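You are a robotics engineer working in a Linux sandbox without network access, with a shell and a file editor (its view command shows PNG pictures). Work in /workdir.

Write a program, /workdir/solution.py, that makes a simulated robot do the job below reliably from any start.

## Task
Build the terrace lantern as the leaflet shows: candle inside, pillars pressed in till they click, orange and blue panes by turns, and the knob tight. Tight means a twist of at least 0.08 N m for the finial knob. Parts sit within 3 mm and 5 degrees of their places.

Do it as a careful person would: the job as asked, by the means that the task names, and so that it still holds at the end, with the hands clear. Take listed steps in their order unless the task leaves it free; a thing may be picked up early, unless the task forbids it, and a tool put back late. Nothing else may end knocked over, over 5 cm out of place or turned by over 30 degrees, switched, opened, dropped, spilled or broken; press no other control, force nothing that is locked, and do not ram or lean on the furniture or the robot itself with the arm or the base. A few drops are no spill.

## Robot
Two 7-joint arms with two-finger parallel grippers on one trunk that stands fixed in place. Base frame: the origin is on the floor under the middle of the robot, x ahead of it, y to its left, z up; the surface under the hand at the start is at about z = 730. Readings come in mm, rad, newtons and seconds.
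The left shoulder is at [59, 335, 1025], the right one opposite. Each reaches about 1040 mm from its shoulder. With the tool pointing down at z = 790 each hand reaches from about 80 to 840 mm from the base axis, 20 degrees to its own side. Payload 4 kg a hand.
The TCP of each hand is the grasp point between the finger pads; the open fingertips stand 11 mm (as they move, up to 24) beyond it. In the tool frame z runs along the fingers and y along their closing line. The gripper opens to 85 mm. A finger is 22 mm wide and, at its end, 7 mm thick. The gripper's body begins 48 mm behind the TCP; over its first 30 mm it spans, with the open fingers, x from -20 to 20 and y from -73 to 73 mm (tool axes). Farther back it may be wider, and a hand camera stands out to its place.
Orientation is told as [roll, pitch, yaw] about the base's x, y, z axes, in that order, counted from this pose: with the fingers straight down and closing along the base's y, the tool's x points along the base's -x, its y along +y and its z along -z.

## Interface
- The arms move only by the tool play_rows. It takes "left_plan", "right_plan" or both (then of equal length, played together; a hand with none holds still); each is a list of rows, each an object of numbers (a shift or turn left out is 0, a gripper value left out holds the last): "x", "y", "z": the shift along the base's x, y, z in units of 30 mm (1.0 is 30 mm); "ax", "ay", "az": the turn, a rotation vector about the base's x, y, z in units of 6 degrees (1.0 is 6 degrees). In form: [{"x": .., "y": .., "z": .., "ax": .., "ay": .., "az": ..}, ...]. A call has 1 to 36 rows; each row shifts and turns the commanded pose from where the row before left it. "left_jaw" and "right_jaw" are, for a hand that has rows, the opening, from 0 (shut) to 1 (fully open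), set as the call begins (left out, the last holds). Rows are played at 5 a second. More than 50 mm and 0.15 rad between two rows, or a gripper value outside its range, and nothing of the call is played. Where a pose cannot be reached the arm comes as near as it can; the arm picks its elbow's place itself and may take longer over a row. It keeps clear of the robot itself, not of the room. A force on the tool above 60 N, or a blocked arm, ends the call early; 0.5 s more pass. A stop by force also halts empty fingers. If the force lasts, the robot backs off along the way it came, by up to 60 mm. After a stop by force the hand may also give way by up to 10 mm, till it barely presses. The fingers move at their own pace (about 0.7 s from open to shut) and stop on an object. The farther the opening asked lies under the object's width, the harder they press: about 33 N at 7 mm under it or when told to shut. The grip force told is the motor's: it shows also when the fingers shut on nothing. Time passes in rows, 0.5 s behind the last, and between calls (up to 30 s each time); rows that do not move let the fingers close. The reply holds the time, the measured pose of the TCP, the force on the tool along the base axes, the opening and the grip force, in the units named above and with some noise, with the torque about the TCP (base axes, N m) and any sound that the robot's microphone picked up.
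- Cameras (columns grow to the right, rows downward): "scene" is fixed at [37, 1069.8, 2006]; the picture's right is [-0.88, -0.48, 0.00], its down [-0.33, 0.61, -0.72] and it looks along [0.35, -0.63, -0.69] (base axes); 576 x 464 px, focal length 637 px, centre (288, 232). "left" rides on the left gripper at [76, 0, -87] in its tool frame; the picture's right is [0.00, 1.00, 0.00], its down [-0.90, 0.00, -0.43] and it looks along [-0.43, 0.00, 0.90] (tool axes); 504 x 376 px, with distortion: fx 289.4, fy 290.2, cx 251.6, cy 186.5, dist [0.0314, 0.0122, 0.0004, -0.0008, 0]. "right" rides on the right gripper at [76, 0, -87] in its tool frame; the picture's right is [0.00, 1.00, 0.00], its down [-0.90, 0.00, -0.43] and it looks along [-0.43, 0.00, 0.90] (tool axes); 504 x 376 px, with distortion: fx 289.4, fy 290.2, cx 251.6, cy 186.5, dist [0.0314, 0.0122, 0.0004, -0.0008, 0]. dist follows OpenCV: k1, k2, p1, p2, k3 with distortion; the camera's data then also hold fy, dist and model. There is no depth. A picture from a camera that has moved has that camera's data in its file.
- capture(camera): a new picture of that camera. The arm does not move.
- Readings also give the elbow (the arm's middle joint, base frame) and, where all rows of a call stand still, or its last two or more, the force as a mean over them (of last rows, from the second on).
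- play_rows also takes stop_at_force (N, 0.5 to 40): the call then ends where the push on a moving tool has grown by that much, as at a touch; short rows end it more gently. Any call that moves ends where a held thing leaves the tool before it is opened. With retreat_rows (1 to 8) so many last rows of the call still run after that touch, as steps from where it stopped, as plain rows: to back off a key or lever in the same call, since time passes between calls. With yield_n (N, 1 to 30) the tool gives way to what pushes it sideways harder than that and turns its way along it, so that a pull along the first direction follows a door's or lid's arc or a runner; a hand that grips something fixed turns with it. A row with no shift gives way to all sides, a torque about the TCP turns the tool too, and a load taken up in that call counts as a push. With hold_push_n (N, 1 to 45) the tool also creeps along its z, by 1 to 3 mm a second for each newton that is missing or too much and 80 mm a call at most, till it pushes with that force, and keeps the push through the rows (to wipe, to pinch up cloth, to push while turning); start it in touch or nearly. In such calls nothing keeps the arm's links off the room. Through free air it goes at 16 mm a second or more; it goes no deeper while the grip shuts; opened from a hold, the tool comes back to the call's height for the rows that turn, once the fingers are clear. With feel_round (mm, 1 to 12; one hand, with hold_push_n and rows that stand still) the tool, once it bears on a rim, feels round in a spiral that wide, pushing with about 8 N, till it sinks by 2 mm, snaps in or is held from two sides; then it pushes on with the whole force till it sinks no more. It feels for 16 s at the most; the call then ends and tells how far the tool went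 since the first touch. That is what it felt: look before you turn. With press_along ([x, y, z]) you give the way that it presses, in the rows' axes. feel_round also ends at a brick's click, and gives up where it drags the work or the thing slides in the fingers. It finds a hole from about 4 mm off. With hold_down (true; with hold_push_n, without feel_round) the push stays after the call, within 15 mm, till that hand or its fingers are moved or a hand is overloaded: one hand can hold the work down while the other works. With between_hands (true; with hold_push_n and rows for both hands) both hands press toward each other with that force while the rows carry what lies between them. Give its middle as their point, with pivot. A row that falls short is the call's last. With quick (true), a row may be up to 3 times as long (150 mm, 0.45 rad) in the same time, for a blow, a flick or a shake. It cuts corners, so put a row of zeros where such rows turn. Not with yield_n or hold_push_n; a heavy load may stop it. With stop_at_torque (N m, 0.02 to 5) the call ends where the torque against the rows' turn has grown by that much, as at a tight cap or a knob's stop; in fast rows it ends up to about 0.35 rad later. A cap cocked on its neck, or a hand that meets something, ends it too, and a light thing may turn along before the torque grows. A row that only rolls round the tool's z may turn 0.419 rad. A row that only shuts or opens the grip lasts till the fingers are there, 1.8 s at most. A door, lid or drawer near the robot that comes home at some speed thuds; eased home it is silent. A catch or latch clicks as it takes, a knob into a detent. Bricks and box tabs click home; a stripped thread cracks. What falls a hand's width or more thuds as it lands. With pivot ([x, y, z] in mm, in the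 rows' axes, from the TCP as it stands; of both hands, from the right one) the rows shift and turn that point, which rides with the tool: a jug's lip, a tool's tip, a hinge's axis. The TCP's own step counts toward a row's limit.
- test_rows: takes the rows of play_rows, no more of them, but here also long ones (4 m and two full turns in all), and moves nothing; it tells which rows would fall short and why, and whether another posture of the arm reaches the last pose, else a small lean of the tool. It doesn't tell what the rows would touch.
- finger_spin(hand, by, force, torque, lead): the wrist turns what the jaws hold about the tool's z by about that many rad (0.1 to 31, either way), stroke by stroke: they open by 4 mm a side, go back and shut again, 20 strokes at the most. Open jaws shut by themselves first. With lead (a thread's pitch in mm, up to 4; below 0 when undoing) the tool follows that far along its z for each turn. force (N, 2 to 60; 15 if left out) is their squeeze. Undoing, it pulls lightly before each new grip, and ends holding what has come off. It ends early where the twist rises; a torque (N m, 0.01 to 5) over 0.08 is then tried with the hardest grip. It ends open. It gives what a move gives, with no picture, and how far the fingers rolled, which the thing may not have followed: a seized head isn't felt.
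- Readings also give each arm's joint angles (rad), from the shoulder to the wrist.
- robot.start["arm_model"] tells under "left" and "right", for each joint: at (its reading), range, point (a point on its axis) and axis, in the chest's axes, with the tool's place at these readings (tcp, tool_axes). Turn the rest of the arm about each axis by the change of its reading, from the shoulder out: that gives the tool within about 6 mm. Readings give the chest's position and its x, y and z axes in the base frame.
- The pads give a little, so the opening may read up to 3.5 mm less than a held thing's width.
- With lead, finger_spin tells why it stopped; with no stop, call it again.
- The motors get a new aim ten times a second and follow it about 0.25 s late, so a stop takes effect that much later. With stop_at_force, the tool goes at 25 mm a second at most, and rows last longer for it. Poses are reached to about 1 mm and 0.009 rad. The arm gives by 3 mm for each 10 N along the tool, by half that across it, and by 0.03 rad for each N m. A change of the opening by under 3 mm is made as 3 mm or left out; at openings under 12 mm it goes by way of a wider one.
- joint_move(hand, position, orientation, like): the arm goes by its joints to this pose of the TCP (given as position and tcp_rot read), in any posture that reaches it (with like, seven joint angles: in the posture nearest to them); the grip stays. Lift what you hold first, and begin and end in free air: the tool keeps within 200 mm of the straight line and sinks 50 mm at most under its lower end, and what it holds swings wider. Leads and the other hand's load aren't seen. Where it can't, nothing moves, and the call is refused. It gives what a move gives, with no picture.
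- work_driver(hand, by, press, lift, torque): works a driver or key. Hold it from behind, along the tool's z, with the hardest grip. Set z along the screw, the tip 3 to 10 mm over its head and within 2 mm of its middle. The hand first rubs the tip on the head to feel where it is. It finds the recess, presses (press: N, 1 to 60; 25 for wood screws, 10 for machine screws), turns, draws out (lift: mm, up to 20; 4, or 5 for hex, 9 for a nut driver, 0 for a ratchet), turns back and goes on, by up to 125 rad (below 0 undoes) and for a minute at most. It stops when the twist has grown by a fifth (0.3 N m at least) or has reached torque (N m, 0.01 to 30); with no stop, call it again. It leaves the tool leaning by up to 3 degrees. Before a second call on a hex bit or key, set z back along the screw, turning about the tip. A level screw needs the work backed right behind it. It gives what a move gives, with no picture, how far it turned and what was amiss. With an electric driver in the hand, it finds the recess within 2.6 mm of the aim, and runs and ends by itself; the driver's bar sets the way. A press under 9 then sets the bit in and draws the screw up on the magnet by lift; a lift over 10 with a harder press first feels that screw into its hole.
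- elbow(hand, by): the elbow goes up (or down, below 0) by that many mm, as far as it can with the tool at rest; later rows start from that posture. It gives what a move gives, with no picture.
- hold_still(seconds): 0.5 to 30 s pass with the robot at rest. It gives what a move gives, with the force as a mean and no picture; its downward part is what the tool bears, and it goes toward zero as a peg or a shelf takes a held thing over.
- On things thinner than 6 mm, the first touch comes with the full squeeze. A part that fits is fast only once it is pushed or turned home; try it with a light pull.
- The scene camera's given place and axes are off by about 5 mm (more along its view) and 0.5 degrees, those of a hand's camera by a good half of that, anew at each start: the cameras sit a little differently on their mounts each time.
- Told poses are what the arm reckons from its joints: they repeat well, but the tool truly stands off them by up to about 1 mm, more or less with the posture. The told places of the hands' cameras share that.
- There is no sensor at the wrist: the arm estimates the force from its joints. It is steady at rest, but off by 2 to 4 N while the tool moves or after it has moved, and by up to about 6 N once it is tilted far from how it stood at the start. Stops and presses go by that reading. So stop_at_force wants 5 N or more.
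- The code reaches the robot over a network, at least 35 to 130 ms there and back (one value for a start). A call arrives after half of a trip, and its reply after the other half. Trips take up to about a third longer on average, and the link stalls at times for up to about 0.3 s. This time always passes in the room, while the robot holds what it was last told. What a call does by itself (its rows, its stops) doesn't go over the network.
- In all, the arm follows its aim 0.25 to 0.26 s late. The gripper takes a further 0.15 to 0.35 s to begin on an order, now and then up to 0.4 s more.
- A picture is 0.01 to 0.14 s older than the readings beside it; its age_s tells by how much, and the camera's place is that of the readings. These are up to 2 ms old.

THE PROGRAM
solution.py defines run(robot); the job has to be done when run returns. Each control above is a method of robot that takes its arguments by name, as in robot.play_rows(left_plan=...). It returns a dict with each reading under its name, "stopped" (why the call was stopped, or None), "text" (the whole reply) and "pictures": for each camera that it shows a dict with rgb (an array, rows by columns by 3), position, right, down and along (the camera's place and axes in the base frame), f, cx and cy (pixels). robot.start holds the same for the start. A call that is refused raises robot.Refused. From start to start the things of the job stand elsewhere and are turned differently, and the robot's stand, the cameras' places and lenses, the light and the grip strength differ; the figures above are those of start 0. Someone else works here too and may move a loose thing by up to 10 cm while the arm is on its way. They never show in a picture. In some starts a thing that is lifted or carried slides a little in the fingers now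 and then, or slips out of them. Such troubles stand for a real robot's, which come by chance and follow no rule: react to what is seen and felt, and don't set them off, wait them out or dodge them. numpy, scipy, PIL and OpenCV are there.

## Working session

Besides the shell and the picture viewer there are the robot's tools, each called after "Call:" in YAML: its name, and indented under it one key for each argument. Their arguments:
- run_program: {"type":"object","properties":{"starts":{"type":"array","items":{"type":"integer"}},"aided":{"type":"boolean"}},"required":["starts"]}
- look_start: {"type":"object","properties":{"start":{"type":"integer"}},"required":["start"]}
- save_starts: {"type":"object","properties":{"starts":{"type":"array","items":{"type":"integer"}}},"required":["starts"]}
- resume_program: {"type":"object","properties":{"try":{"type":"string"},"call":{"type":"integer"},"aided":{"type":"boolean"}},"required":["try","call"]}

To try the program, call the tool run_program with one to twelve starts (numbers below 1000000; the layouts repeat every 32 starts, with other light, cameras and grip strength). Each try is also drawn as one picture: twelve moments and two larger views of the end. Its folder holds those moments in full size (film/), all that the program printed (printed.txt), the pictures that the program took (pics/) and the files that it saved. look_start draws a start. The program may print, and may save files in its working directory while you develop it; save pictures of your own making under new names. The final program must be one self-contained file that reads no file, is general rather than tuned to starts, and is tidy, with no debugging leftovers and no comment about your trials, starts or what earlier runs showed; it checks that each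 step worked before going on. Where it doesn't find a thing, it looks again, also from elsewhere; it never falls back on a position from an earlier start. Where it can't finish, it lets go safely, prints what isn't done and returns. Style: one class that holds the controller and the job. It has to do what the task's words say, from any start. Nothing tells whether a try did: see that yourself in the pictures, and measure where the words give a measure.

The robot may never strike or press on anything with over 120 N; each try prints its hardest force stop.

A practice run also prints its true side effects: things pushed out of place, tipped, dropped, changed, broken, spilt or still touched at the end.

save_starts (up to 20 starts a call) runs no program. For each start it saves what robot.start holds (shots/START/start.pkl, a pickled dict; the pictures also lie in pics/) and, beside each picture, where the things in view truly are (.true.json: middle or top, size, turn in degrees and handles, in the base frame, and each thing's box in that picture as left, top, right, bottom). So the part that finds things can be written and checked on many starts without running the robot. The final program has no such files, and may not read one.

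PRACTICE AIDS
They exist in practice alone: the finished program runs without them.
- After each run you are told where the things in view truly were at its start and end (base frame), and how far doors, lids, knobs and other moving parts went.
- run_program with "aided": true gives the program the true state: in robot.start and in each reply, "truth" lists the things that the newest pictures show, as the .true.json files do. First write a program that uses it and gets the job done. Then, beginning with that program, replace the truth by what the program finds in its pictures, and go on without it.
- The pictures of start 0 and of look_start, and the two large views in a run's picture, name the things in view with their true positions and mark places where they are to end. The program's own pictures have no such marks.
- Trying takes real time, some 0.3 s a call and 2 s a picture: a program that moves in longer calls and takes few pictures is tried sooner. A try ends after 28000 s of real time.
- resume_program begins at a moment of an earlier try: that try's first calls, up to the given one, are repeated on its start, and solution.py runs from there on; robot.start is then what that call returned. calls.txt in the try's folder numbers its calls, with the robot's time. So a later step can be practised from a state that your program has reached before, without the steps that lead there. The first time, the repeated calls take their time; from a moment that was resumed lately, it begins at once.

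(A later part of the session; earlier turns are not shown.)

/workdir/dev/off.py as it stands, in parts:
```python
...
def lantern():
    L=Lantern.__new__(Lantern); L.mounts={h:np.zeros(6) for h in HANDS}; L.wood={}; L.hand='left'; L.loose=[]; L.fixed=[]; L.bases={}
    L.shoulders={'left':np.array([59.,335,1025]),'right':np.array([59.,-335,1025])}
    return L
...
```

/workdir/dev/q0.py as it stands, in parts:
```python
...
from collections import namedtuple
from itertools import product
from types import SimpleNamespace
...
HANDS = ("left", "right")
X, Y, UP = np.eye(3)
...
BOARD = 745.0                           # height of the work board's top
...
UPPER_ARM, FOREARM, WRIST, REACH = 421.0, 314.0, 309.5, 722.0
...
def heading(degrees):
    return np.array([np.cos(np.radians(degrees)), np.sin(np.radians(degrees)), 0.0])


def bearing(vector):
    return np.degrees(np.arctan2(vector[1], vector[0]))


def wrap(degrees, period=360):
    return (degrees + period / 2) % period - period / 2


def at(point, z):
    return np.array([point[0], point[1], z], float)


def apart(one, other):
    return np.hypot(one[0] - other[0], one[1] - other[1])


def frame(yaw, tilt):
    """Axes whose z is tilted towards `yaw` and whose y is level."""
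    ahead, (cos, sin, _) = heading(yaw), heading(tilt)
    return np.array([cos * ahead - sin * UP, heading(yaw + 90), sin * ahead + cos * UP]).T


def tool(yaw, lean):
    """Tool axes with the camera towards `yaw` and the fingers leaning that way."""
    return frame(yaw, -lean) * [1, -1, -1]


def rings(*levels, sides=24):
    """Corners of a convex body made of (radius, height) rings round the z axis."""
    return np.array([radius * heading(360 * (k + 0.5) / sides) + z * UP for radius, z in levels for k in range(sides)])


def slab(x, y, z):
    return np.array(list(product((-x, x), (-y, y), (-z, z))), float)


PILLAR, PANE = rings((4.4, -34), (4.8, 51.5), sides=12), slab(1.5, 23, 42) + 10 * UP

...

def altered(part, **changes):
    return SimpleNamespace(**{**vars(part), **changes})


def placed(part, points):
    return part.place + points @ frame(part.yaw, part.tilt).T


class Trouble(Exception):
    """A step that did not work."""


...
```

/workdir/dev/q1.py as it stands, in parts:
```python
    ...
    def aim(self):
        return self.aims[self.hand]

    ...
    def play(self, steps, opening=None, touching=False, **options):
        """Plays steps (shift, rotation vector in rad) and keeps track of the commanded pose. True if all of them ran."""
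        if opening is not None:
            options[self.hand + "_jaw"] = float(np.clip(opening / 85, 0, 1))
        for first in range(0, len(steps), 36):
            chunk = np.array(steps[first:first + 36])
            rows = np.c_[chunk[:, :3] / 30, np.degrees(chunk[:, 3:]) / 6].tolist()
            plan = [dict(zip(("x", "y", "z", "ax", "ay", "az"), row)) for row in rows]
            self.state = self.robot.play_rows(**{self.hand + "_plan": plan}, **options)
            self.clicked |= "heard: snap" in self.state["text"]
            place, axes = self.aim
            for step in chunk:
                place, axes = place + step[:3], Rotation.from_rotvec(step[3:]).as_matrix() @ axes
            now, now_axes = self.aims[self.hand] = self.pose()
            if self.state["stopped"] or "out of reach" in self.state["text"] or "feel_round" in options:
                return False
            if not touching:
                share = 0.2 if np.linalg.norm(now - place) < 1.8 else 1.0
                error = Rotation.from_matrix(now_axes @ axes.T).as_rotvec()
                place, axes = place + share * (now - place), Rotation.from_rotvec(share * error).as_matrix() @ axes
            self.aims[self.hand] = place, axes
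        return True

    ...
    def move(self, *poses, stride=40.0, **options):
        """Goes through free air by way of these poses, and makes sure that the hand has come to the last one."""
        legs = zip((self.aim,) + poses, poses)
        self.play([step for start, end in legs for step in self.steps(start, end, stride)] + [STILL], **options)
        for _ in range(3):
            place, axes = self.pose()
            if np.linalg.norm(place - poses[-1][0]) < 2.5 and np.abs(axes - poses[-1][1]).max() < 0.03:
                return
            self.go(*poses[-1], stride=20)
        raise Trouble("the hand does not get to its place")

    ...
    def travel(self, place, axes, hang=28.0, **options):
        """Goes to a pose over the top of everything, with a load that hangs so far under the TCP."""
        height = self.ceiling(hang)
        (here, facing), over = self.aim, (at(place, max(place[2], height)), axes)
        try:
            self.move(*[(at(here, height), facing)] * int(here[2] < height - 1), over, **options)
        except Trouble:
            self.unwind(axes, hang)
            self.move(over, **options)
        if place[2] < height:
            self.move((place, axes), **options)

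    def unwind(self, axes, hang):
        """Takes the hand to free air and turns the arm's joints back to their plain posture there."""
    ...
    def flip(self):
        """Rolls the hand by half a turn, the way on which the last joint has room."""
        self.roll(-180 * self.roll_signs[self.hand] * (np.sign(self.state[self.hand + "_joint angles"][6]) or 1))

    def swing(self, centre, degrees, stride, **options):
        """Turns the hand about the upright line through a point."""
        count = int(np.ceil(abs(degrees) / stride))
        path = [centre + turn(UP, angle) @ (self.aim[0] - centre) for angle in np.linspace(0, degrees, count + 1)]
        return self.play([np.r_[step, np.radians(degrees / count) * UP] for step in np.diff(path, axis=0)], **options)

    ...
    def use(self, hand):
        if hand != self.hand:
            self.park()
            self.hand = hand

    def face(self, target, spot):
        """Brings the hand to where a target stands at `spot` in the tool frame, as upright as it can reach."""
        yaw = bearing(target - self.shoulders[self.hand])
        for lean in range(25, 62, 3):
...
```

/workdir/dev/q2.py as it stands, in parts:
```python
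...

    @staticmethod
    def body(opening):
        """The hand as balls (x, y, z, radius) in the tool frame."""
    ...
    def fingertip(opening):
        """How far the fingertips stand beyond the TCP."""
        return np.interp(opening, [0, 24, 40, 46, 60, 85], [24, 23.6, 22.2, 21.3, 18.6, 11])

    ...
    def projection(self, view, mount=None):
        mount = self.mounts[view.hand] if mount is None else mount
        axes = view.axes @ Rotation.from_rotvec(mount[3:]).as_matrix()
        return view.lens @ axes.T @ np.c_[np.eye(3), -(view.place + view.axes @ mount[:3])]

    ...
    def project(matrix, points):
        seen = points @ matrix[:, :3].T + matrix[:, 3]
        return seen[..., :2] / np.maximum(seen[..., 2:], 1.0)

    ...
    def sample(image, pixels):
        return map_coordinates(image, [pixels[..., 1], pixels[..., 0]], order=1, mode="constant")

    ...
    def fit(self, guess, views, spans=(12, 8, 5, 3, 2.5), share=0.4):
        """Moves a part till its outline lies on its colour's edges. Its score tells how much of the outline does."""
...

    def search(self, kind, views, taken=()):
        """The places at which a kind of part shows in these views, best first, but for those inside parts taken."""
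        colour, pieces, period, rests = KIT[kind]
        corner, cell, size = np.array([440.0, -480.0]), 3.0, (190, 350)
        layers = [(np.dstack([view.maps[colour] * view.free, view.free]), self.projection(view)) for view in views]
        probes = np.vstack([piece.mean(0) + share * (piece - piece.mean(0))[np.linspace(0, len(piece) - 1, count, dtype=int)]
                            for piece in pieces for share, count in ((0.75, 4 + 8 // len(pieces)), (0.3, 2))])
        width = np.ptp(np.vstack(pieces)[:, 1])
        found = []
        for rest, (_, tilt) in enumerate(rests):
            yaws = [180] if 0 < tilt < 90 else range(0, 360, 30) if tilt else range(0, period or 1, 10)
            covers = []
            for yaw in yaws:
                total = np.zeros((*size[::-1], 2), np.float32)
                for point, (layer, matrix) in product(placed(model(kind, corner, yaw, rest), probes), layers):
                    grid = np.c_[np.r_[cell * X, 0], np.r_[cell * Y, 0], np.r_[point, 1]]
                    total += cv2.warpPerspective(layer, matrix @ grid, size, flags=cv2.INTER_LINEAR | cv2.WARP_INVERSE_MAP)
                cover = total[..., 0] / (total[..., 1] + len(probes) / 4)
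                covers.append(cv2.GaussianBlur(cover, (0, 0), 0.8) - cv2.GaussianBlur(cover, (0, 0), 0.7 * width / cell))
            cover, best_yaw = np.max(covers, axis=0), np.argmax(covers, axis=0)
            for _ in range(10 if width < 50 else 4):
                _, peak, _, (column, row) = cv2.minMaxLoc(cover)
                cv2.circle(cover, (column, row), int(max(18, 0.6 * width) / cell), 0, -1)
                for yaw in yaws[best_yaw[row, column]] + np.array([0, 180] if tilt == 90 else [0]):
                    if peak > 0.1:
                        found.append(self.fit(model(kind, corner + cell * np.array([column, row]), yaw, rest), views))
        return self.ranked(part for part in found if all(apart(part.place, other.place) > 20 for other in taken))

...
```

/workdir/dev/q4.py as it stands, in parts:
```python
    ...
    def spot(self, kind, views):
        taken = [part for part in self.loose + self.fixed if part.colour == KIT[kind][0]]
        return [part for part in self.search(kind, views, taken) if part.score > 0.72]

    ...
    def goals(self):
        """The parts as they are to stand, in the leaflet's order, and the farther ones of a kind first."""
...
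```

View /workdir/v/a.png

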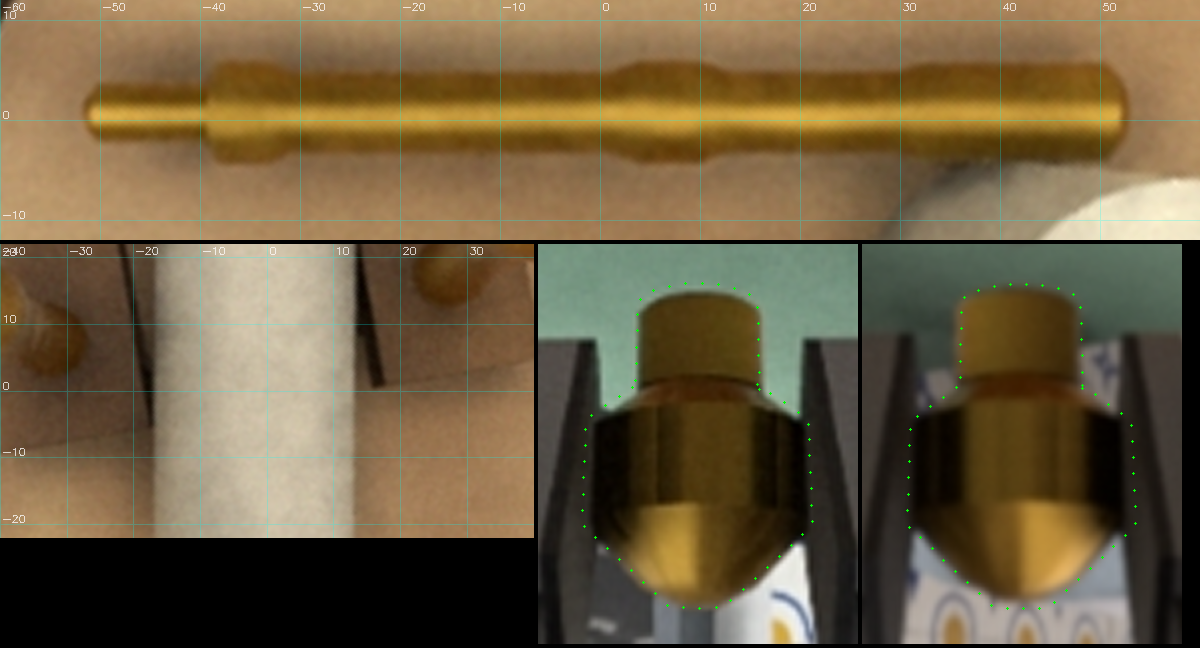

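```bash
cd /workdir/dev && mkdir -p old && cp q?.py log.py old/ && python - <<'E'
import re
s=open('q0.py').read()
a=s.index('PILLAR, PANE = rings'); b=s.index('def altered')
s=s[:a]+'''PILLAR = [rings((4.2, -39.5), (4.2, 31), sides=12), rings((5, 31), (5, 51.5), sides=12),
          rings((2.8, -51.5), (2.8, -39.5), sides=12)]
PANE, PANE_TOP = [slab(1.5, 23, 52)], [slab(1.5, 23, 0.3) + 51.7 * UP]

# A rack: the kinds of part that it holds, what shows of one, their seats, and its wooden frame.
Rack = namedtuple("Rack", "kinds shown seats wood")
RACKS = {
    "pillar rack": Rack(["pillar"], rings((4.4, -34), (4.8, 51.5), sides=12),
                        [x * X + y * Y for x in (-30, 30) for y in (-60, 0, 60)],
                        [slab(12, 85, 10) + x * X - 44.5 * UP for x in (-30, 30)]),
    "pane rack": Rack(["orange pane", "blue pane"], slab(1.5, 23, 42) + 10 * UP,
                      [x * X for x in range(-95, 96, 38)], [slab(118, 33, 12) - 40 * UP]),
}
FILLED = {kind: [rack.shown + seat for seat in rack.seats] for kind, rack in RACKS.items()}

# The kit: colour, convex pieces about the middle, period of the turn about z (0 if round), and the ways in which
# a thing may rest, as (height of the middle, tilt): upright, propped on the board's edge, or on its side.
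KIT = {
    "base": ("dark", [rings((69, -10), (69, -6), (63, 10), sides=6)], 60, [(755, 0)]),
    "pillar rack": ("brass", FILLED["pillar rack"], 180, [(799.5, 0)]),
    "pane rack": ("glass", FILLED["pane rack"], 180, [(797, 0)]),
    "cup": ("brass", [rings((20, -11), (20, 11))], 0, [(756, 0), (751, 38)]),
    "candle": ("wax", [rings((15, -25), (15, 25))], 0, [(770, 0), (760, 90)]),
    "pillar": ("brass", PILLAR, 0, [(750, 90)]),
    "orange pane": ("orange", PANE, 180, [(746.5, 90)]),
    "blue pane": ("blue", PANE, 180, [(746.5, 90)]),
    "roof": ("dark", [rings((69.3, -41), (69.3, -32.5), (16, 2), sides=6), rings((14, 2), (14, 22.5)),
                      rings((3, 22.5), (3, 41), sides=8)], 60, [(786, 0)]),
    "cowl": ("copper", [rings((22, -4.5), (22, -1), (6.5, 4.5))], 0, [(749.5, 0), (746, 35)]),
    "knob": ("brass", [rings((7, -6.2), (12, -2.2), (12, 8.2), (3, 16.2)), rings((6.8, -16.2), (6.8, -6.2))], 0,
             [(757, 90)]),
}
REDDISH = {"brass", "orange", "copper"}

# A grip: the part's width, the opening before it, the gripped point's height over the part's middle and its
# distance from the pad's two lowest edges, the best lean, the hand's yaws about the part (None if free), how far the
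# fingertips may feel on for the board, how far above its seat the part is let go, and what the hand's camera sees.
Grip = namedtuple("Grip", "width opening height inset lean yaws feel drop shown", defaults=(None, 0, 0, None))
PANE_GRIPS = [Grip(3, 22, 39, 10, 28, (90, 270), shown=PANE_TOP), Grip(46, 60, 50.5, 5.5, 25, (0, 180), drop=12)]
GRIPS = {
    "cup": [Grip(39, 58, 4.5, 7, 20)],
    "candle": [Grip(30, 50, 13, 8, 20)],
    "pillar": [Grip(9.6, 30, 30, 10, 20)],
    "orange pane": PANE_GRIPS,
    "blue pane": PANE_GRIPS,
    "roof": [Grip(28, 48, 15, 7.5, 20)],
    "cowl": [Grip(43.5, 52, 2.6, 6, 12, feel=4)],
    "knob": [Grip(23.6, 42, 3, 8, 50)],
}
FLAT_GRIPS = [Grip(46, 55, height, 1.3, 0, feel=4) for height in (-5, -22, -38)]
FALLEN_GRIPS = {
    "candle": [Grip(30, 42, height, 8, 0) for height in (-8, -16)],
    "pillar": [Grip(8.6, 20, height, 4, 0, feel=4) for height in (-8, -22, -34)],
    "orange pane": FLAT_GRIPS,
    "blue pane": FLAT_GRIPS,
}

# A seat: height of the seated part's middle, and how much higher at least the part stands when it has missed the seat.
SEATS = {"cup": (760, 3.5), "candle": (778, 18), "pillar": (804, 12), "orange pane": (801, 16), "blue pane": (801, 16),
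         "roof": (888, 5), "cowl": (915.3, 16), "knob": (942, 3)}


def model(kind, place, yaw=0.0, tilt=0.0):
    """A thing of the kit; a tilted one leans its top towards `yaw`. `slack` tells what a fit may change."""
    colour, pieces, period, _ = KIT[kind]
    slack = np.array([30, 30, 0, 40 * bool(period or tilt), 7 * (0 < tilt < 60)])
    return SimpleNamespace(kind=kind, colour=colour, pieces=pieces, period=period, place=place, yaw=yaw, tilt=tilt,
                           slack=slack, rim=0.0, score=0.0, laid=False, failed=())


def seated(kind, place, yaw=0.0):
    """A part as it stands in the lantern."""
    height, rim = SEATS[kind]
    return altered(model(kind, at(place, height), yaw), rim=rim)


def fallen(part):
    return part.kind in FALLEN_GRIPS and part.tilt > 60


def others(parts, part):
    return [other for other in parts if other is not part]


'''+s[b:]
s=s.replace('''class Trouble(Exception):
    """A step that did not work."""
''','''def corners(part):
    return placed(part, np.vstack(part.pieces))


class Trouble(Exception):
    """A step did not work, but may be tried again."""


class Stuck(Trouble):
    """The arm's joints do not let the hand go on."""


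class Defeat(Exception):
    """The job cannot be finished."""
''')
s=s.replace("from itertools import product","from contextlib import suppress\nfrom itertools import permutations, product")
open('q0.py','w').write(s)

s=open('q1.py').read()
s=s.replace('''            if self.state["stopped"] or "out of reach" in self.state["text"] or "feel_round" in options:
''','''            if any(words in str(self.state["stopped"]) for words in ("left the tool", "passed its limit")):
                raise Trouble(self.state["stopped"])
            if self.state["stopped"] or "out of reach" in self.state["text"] or "feel_round" in options:
''')
s=s.replace('raise Trouble("the hand does not get to its place")','raise Stuck("the hand does not get to its place")').replace("        except Trouble:\n            self.unwind","        except Stuck:\n            self.unwind")
s=s.replace('''            self.hand = hand

''','''            self.hand = hand
        if abs(self.state[hand + "_joint angles"][4]) > 1.9 and hand in self.postures:
            self.unwind(tool(0, 25), 28)

''')
s=s.replace('''    def swing(self''','''    def unflip(self):
        """Rolls the hand back if its camera hangs under it."""
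        axes = self.aim[1]
        if axes[2, 0] < -0.4:
            self.flip()

    def swing(self''')
open('q1.py','w').write(s)

s=open('q2.py').read()
a=s.index('    def search('); b=s.index('    @staticmethod\n    def sockets')
s=s[:a]+'''    def without(self, view, kind):
        """A view with the known parts blanked out that could be taken for a kind of part."""
        colour, free = KIT[kind][0], view.free.copy()
        for part in self.loose + self.fixed:
            if part.kind not in RACKS and (part.colour == colour or {part.colour, colour} <= REDDISH):
                for piece in part.pieces:
                    hull = cv2.convexHull(np.round(self.project(self.projection(view), placed(part, piece))).astype(np.int32))
                    cv2.polylines(cv2.fillConvexPoly(free, hull, 0), [hull], True, 0, 2)
        return altered(view, free=free)

    def search(self, kind, views):
        """The places at which a kind of thing shows in these views, best first."""
        colour, pieces, period, rests = KIT[kind]
        corner, cell, size = np.array([440.0, -480.0]), 3.0, (190, 350)
        layers = [(np.dstack([view.maps[colour] * view.free, view.free]), self.projection(view)) for view in views]
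        probes = np.vstack([piece.mean(0) + share * (piece - piece.mean(0))[np.linspace(0, len(piece) - 1, count, dtype=int)]
                            for piece in pieces for share, count in ((0.75, 4 + 8 // len(pieces)), (0.3, 2))])
        width = max(np.ptp(np.vstack(pieces)[:, 1]), 16)
        found = []
        for height, tilt in rests:
            yaws = range(0, 360, 15) if tilt == 90 else [180] if tilt else range(0, period or 1, 10)
            covers = []
            for yaw in yaws:
                total = np.zeros((*size[::-1], 2), np.float32)
                for point, (layer, matrix) in product(placed(model(kind, at(corner, height), yaw, tilt), probes), layers):
                    grid = np.c_[np.r_[cell * X, 0], np.r_[cell * Y, 0], np.r_[point, 1]]
                    total += cv2.warpPerspective(layer, matrix @ grid, size, flags=cv2.INTER_LINEAR | cv2.WARP_INVERSE_MAP)
                cover = total[..., 0] / (total[..., 1] + len(probes) / 4)
                covers.append(cv2.GaussianBlur(cover, (0, 0), 0.8) - cv2.GaussianBlur(cover, (0, 0), 0.7 * width / cell))
            cover, best_yaw = np.max(covers, axis=0), np.argmax(covers, axis=0)
            for _ in range(8 if width < 50 else 4):
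                _, peak, _, (column, row) = cv2.minMaxLoc(cover)
                cv2.circle(cover, (column, row), int(max(18, 0.6 * width) / cell), 0, -1)
                for yaw in yaws[best_yaw[row, column]] + np.array([0, 180] if tilt == 90 else [0]):
                    if peak > 0.1:
                        found.append(self.fit(model(kind, at(corner + cell * np.array([column, row]), height), yaw, tilt), views))
        return self.ranked(found)

    @staticmethod
    def ranked(parts):
        """The believable ones of some fits, best first."""
        believable = (part for part in parts if part.score > 0.55 and not (part.slack[4] and part.tilt < 15))
        return sorted(believable, key=lambda part: -part.score)

    def unpack(self, rack, views):
        """The parts that stand in a rack."""
        kinds, shown, seats, _ = RACKS[rack.kind]

        def shows(part):
            top = placed(part, shown[shown[:, 2] > 0] * [0, 0.5, 1])
            return sum(self.sample(view.maps[part.colour] * view.free, self.project(self.projection(view), top)).sum() for view in views)

        parts = [max((model(kind, placed(rack, seat), rack.yaw) for kind in kinds), key=shows) for seat in seats]
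        return [self.fit(altered(part, pieces=[shown]), views, (3,)) for part in parts]

'''+s[b:]
open('q2.py','w').write(s)
E
cat > q3.py <<'E'

    # ------------------------------------------------------------------ planning

    def ceiling(self, hang, scene=None):
        """The height at which the TCP carries a load over everything."""
        return max((corners(part)[:, 2].max() for part in scene or self.loose + self.fixed), default=860) + 10 + hang

    @staticmethod
    def obstacles(parts):
        """Points on the surfaces of parts; the base is open in its middle."""
        mixes = np.array([(i, j, 16 - i - j) for i in range(17) for j in range(17 - i)]) / 16
        clouds = []
        for part in parts:
            points = np.vstack([(mixes @ piece[ConvexHull(piece).simplices]).reshape(-1, 3) for piece in part.pieces])
            points = points[np.unique(np.round(points / 3), axis=0, return_index=True)[1]]
            clouds.append(placed(part, points[np.hypot(*points[:, :2].T) > 47] if part.kind == "base" else points))
        return cKDTree(np.vstack(clouds))

    def arm(self, hand, place, axes):
        """From the shoulder to the wrist."""
        return place - WRIST * axes[:, 2] - self.shoulders[hand]

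    def strain(self, hand, place, yaw, lean, height, balls, obstacles):
        """How awkward a pose is, with the way up from it to a height; infinite if the hand cannot take it."""
        axes = tool(yaw, lean)
        arm = self.arm(hand, place, axes)
        spans = np.linalg.norm([arm, arm + max(height - place[2], 0) * UP], axis=1)
        twist = abs(wrap(yaw - bearing(arm)))
        if spans.min() < 290 or spans.max() > REACH or twist > (160 if lean < -25 else 125) or (lean < -25 and twist < 100):
            return np.inf
        centres = place + balls[:, :3] @ axes.T
        floor = np.where(balls[:, 3] > 14, centres[:, 2] - BOARD, np.inf)
        room = np.min(np.minimum(obstacles.query(centres, distance_upper_bound=60)[0], floor) - balls[:, 3])
        if room < 1:
            return np.inf
        droop = np.degrees(np.arccos((FOREARM ** 2 + spans[0] ** 2 - UPPER_ARM ** 2) / (2 * FOREARM * spans[0])))
        forearm = frame(bearing(arm), droop - np.degrees(np.arcsin(arm[2] / spans[0])))[:, 0]
        bend = np.degrees(np.arccos(np.clip(forearm @ axes[:, 2], -1, 1)))
        return (0.3 * max(spans.max() - 695, 0) + 0.5 * max(22 - bend, 0) + max(bend - 95, 0) + 2 * max(8 - room, 0)
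                + 0.05 * (abs(twist - 135) if lean < -25 else twist))

    @staticmethod
    def hold(plan, part, yaw, lean):
        """The pose in which the hand holds a part by the plan's grip."""
        axes = tool(yaw, lean)
        return placed(part, plan.grip.height * UP) - axes @ plan.held, axes

    def plan(self, part, goal, scene, hands=HANDS):
        """The easiest way to bring a part to a goal with one hand and grip, or None."""
        best, obstacles = None, self.obstacles(others(scene, part))
        for hand, grip in product(hands, (FALLEN_GRIPS if fallen(part) else GRIPS)[part.kind]):
            balls = self.body(grip.opening)
            held = np.array([grip.inset - 11, 0, self.fingertip(grip.width) - grip.inset])
            hang = max(28, 2 * np.vstack(part.pieces)[:, 2].max() + np.linalg.norm(held))
            way = SimpleNamespace(hand=hand, part=part, goal=goal, grip=grip, held=held, hang=hang, onward=None)
            height, known = self.ceiling(hang, scene), {}

            def strain(thing, yaw, lean):
                key = id(thing), round(wrap(yaw)), round(lean)
                if key not in known:
                    place = self.hold(way, thing, yaw, lean)[0] + grip.drop * bool(thing.rim) * UP
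                    known[key] = self.strain(hand, place, yaw, lean, height, balls, obstacles)
                return known[key]

            sides = grip.yaws or ((0, 180) if part.tilt else range(0, 360, 15))
            for side, lean in product(sides, (0, 6, 12, 16, 20, 25, 30, 35, 40, 45, 50, 55)):
                yaw, last_lean = part.yaw + side, lean + (part.tilt - goal.tilt) * heading(side)[0]
                if not (-105 < last_lean < 125 if fallen(part) else -4 < last_lean < 51 or -46 < last_lean < -34):
                    continue
                first = strain(part, yaw, lean) + 4 * (hand != self.hand) + 25 * bool(grip.drop)
                first += 0.5 * abs(lean - grip.lean if goal.rim or fallen(part) else last_lean - 8)
                first += 15 * sum(hand == tried and abs(wrap(yaw - angle)) < 20 for tried, angle in part.failed)
                for last_yaw in goal.yaw + side + np.arange(0, 360, 360 if goal.tilt or fallen(part) else goal.period or 15):
                    cost, least = first + 0.03 * abs(wrap(last_yaw - yaw, 180)), best.cost if best else np.inf
                    if cost < least and cost + strain(goal, last_yaw, last_lean) < least:
                        best = altered(way, cost=cost + strain(goal, last_yaw, last_lean), side=side, lean=lean,
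                                       last=(last_yaw, last_lean))
        return best

    @staticmethod
    def easiest(plans):
        return min(filter(None, plans), key=lambda plan: plan.cost, default=None)

    def direct(self, part, goal, scene):
        """A plan that brings a part straight to its seat, or None. A propped part cannot be gripped well enough for that."""
        return None if 0 < part.tilt < 60 else self.plan(part, goal, scene)

    def stopover(self, part, goal, now, then):
        """A plan that lays a part on a free place of the board from which it can then be brought to its goal, or None."""
        (height, tilt), then = KIT[part.kind][3][0], others(then, part)
        obstacles = self.obstacles(others(now, part) + then)
        middle = self.bases["left"].place
        spots = [at(middle + [x, y, 0], BOARD + 10) for x in range(-125, 61, 15) for y in range(-165, 286, 15)]
        rooms = obstacles.query(spots)[0] - np.ptp(np.vstack(part.pieces)[:, 0]) / 2
        merit = np.minimum(rooms, 30) - 0.03 * np.array([apart(spot, part.place) + spot[0] for spot in spots])
        tried = []
        for index in np.argsort(-merit):
            if rooms[index] < 12 or len(tried) == 8 or any(apart(spots[index], spot) < 40 for spot in tried):
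                continue
            tried.append(spots[index])
            onward = [self.plan(altered(model(part.kind, at(spots[index], height), yaw, tilt), laid=True), goal, then)
                      for yaw in (range(90, 271, 30) if tilt else [part.yaw])]
            for way in sorted(filter(None, onward), key=lambda way: way.cost):
                plan = self.plan(part, way.part, now)
                if plan:
                    return plan
        return None

    def relay(self, part, goal, scene):
        """A plan in which one hand takes a fallen part up and holds it upright for the other hand, or None."""
        plans, place = [], at(self.bases["left"].place * [1, 0, 0] - 80 * X, 965)
        for (giver, taker), yaw in product(permutations(HANDS), (60, 80, 40)):
            offered = model(part.kind, place, -yaw if giver == "left" else yaw)
            offered.slack[2] = 4
            plan = self.plan(part, offered, scene, [giver])
            if plan:
                tcp, axes = self.hold(plan, offered, *plan.last)
                ball = rings((0.7, -0.7), (1, 0), (0.7, 0.7), sides=8)
                pieces = [(centre + radius * ball) @ axes.T for *centre, radius in self.body(plan.grip.width)]
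                plan.onward = self.plan(offered, goal, scene + [altered(offered, place=tcp, yaw=0, pieces=pieces)], [taker])
                if plan.onward:
                    plans.append(altered(plan, cost=plan.cost + plan.onward.cost))
        return self.easiest(plans)

    def early_move(self, goal, before):
        """A plan that fetches a part from where the parts to be fitted before it would bar the way, or None."""
        part = next(part for part in self.loose if part.kind == goal.kind)
        if part.laid:
            return None
        then = [other for other in self.loose if all(other.kind != step.kind for step in before)] + self.fixed + before
        plan = self.direct(part, goal, then) or self.stopover(part, goal, then, then)
        return None if plan and plan.cost < 18 else self.stopover(part, goal, self.loose + self.fixed, then)

    def next_move(self, goals):
        """A plan that brings a part to the first of the goals that are left, or a step nearer to it."""
        goal, scene = goals[0], self.loose + self.fixed
        parts = [part for part in self.loose if part.kind == goal.kind]
        plan = None
        if sum(step.kind == "pillar" for step in goals) == 6 and goal.kind == "pillar":
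            plan = self.early_move(goals[-2], goals[:-2]) or self.early_move(goals[-1], goals[:-1])
        plan = plan or self.easiest(self.relay(part, goal, scene) for part in parts if fallen(part))
        plan = plan or self.easiest(self.direct(part, goal, scene) for part in parts if not fallen(part))
        if not plan and goal.kind in ("cup", "candle", "roof", "cowl", "knob") and not fallen(parts[0]):
            plan = self.stopover(parts[0], goal, scene, scene)
        if not plan:
            raise Defeat(f"there is no clear way to bring the {goal.kind}")
        return plan

    def stroke(self, knob):
        """Hand, lean and first and last yaw of the longest stroke with which the knob can be turned."""
        for half, lean, hand in product((60, 45, 30), range(15, 41, 5), sorted(HANDS, key=lambda hand: hand != self.hand)):
            middle = bearing(knob.place - self.shoulders[hand])
            if np.linalg.norm(self.arm(hand, knob.place + 45 * UP, tool(middle + half, lean))) < REACH - 5 and lean <= 85 - half:
                return hand, lean, middle + half, middle - half
        raise Defeat("the knob is out of reach")
E
cat g11.py; cat g6.py | head -40
```

```text
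from off import *
import sys
# dry planning on all 32 layouts from the truth
def world(s):
    o=origin(s); L=lantern(); T=truth(s)
    b=model('base',o+[694,-10,0]); L.bases={'left':b,'right':b}; L.fixed=[b]
    for k,c,y in (('pillar rack',[594,-205,0],0),('pane rack',[589,185,0],90)):
        r=model(k,o+c,y); L.fixed.append(altered(r,pieces=RACKS[k][2]))
        for i,seat in enumerate(RACKS[k][1]): L.loose.append(model('pillar' if 'pil' in k else ('blue pane' if i in (0,2,3) else 'orange pane'),placed(r,seat),y))
    rng=np.random.default_rng(s)
    for k,dflt in (('roof',[734,-225]),('cup',[699,190]),('candle',[699,265]),('cowl',[699,115]),('knob',[570,-75])):
        t=[t for t in T if (t['name']==k if k=='candle' else k in t['name'])]
        if not t: p=model(k,o[:2]+dflt,rng.uniform(0,360) if k in('knob','roof') else 0)
        else:
            t=t[0]; tilted=10<t['tilt']<80; p=model(k,t['centre'],180 if tilted else rng.uniform(0,360) if k=='knob' else t['yaw'] if k=='roof' else 0,int(tilted))
            if tilted: p.tilt=t['tilt']
        L.loose.append(p)
    return L
def dry(s):
    L=world(s); out=[]
    def carry(plan):
        L.hand=plan.hand; L.loose=[p for p in L.loose if p is not plan.part]; (L.fixed if plan.goal.rim else L.loose).append(plan.goal)
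        out.append(f"{'' if plan.goal.rim else '~'}{plan.part.kind[:3]}{'E' if plan.grip.drop else ''}:{plan.hand[0]}{wrap(plan.part.yaw+plan.side):.0f}/{plan.lean}>{wrap(plan.last[0]):.0f}"+(f"/{plan.last[1]:.0f}" if plan.last[1]!=plan.lean else '')+f"({plan.cost:.0f})")
        return True
    L.carry=carry; goals=L.goals(); t0=time.time()
    try:
        for g in goals:
            if g is goals[2]:
                for i in (-2,-1): L.bring(L.early_move,goals[i],goals[2:i])
            p=L.bring(L.next_move,g)
        out.append(str(np.round(L.stroke(p.goal)[1:])))
    except Trouble as e: out.append('!!!! '+str(e))
    print(s,origin(s)[:2],'%.0fs'%(time.time()-t0),' '.join(o for o in out if len(sys.argv)>1 or o[0] in '~![' or int(o.split('(')[-1][:-1])>14 or 'kno' in o or 'cow' in o),flush=True)
for s in (map(int,sys.argv[1:]) if len(sys.argv)>1 else range(32)): dry(s)
from off import *
import sys
D=datas()
for s,d in D.items():
    if len(sys.argv)>1 and str(s) not in sys.argv[1:]: continue
    L=calib(s,d); V=views(L,d,['left_survey','right_survey']); vs=list(V.values()); out=[]; allp=[]; o=d['origin']
    t0=time.time()
    for k in ('pillar rack','pane rack','roof','cup','candle','cowl','knob'):
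        T=[t['centre'] for t in tr(d,k)] if 'rack' not in k else [o+([594,-205,799.5] if 'pil' in k else [589,185,797])]
        P=L.search(k,vs,allp+[L.bases['left']])
        if not P: out.append(k+' MISSING'); continue
        p=P[0]; allp.append(p); e=min([np.linalg.norm(p.place-t) for t in T],default=-1)
        nx=[q.score for q in P if apart(q.place,p.place)>20]
        out.append(f"{k[:4]}{'*' if 0<p.tilt<80 else ''} {e:.1f} {p.score:.2f}"+(f'({nx[0]:.2f})' if nx else '')+(f' y{p.yaw:.1f}' if 'rack' in k else ''))
    print(s,round(time.time()-t0,1),'; '.join(out))
    if len(sys.argv)>1: save('a.png',grid([draw(L,v,allp,1) for v in vs],2))
```

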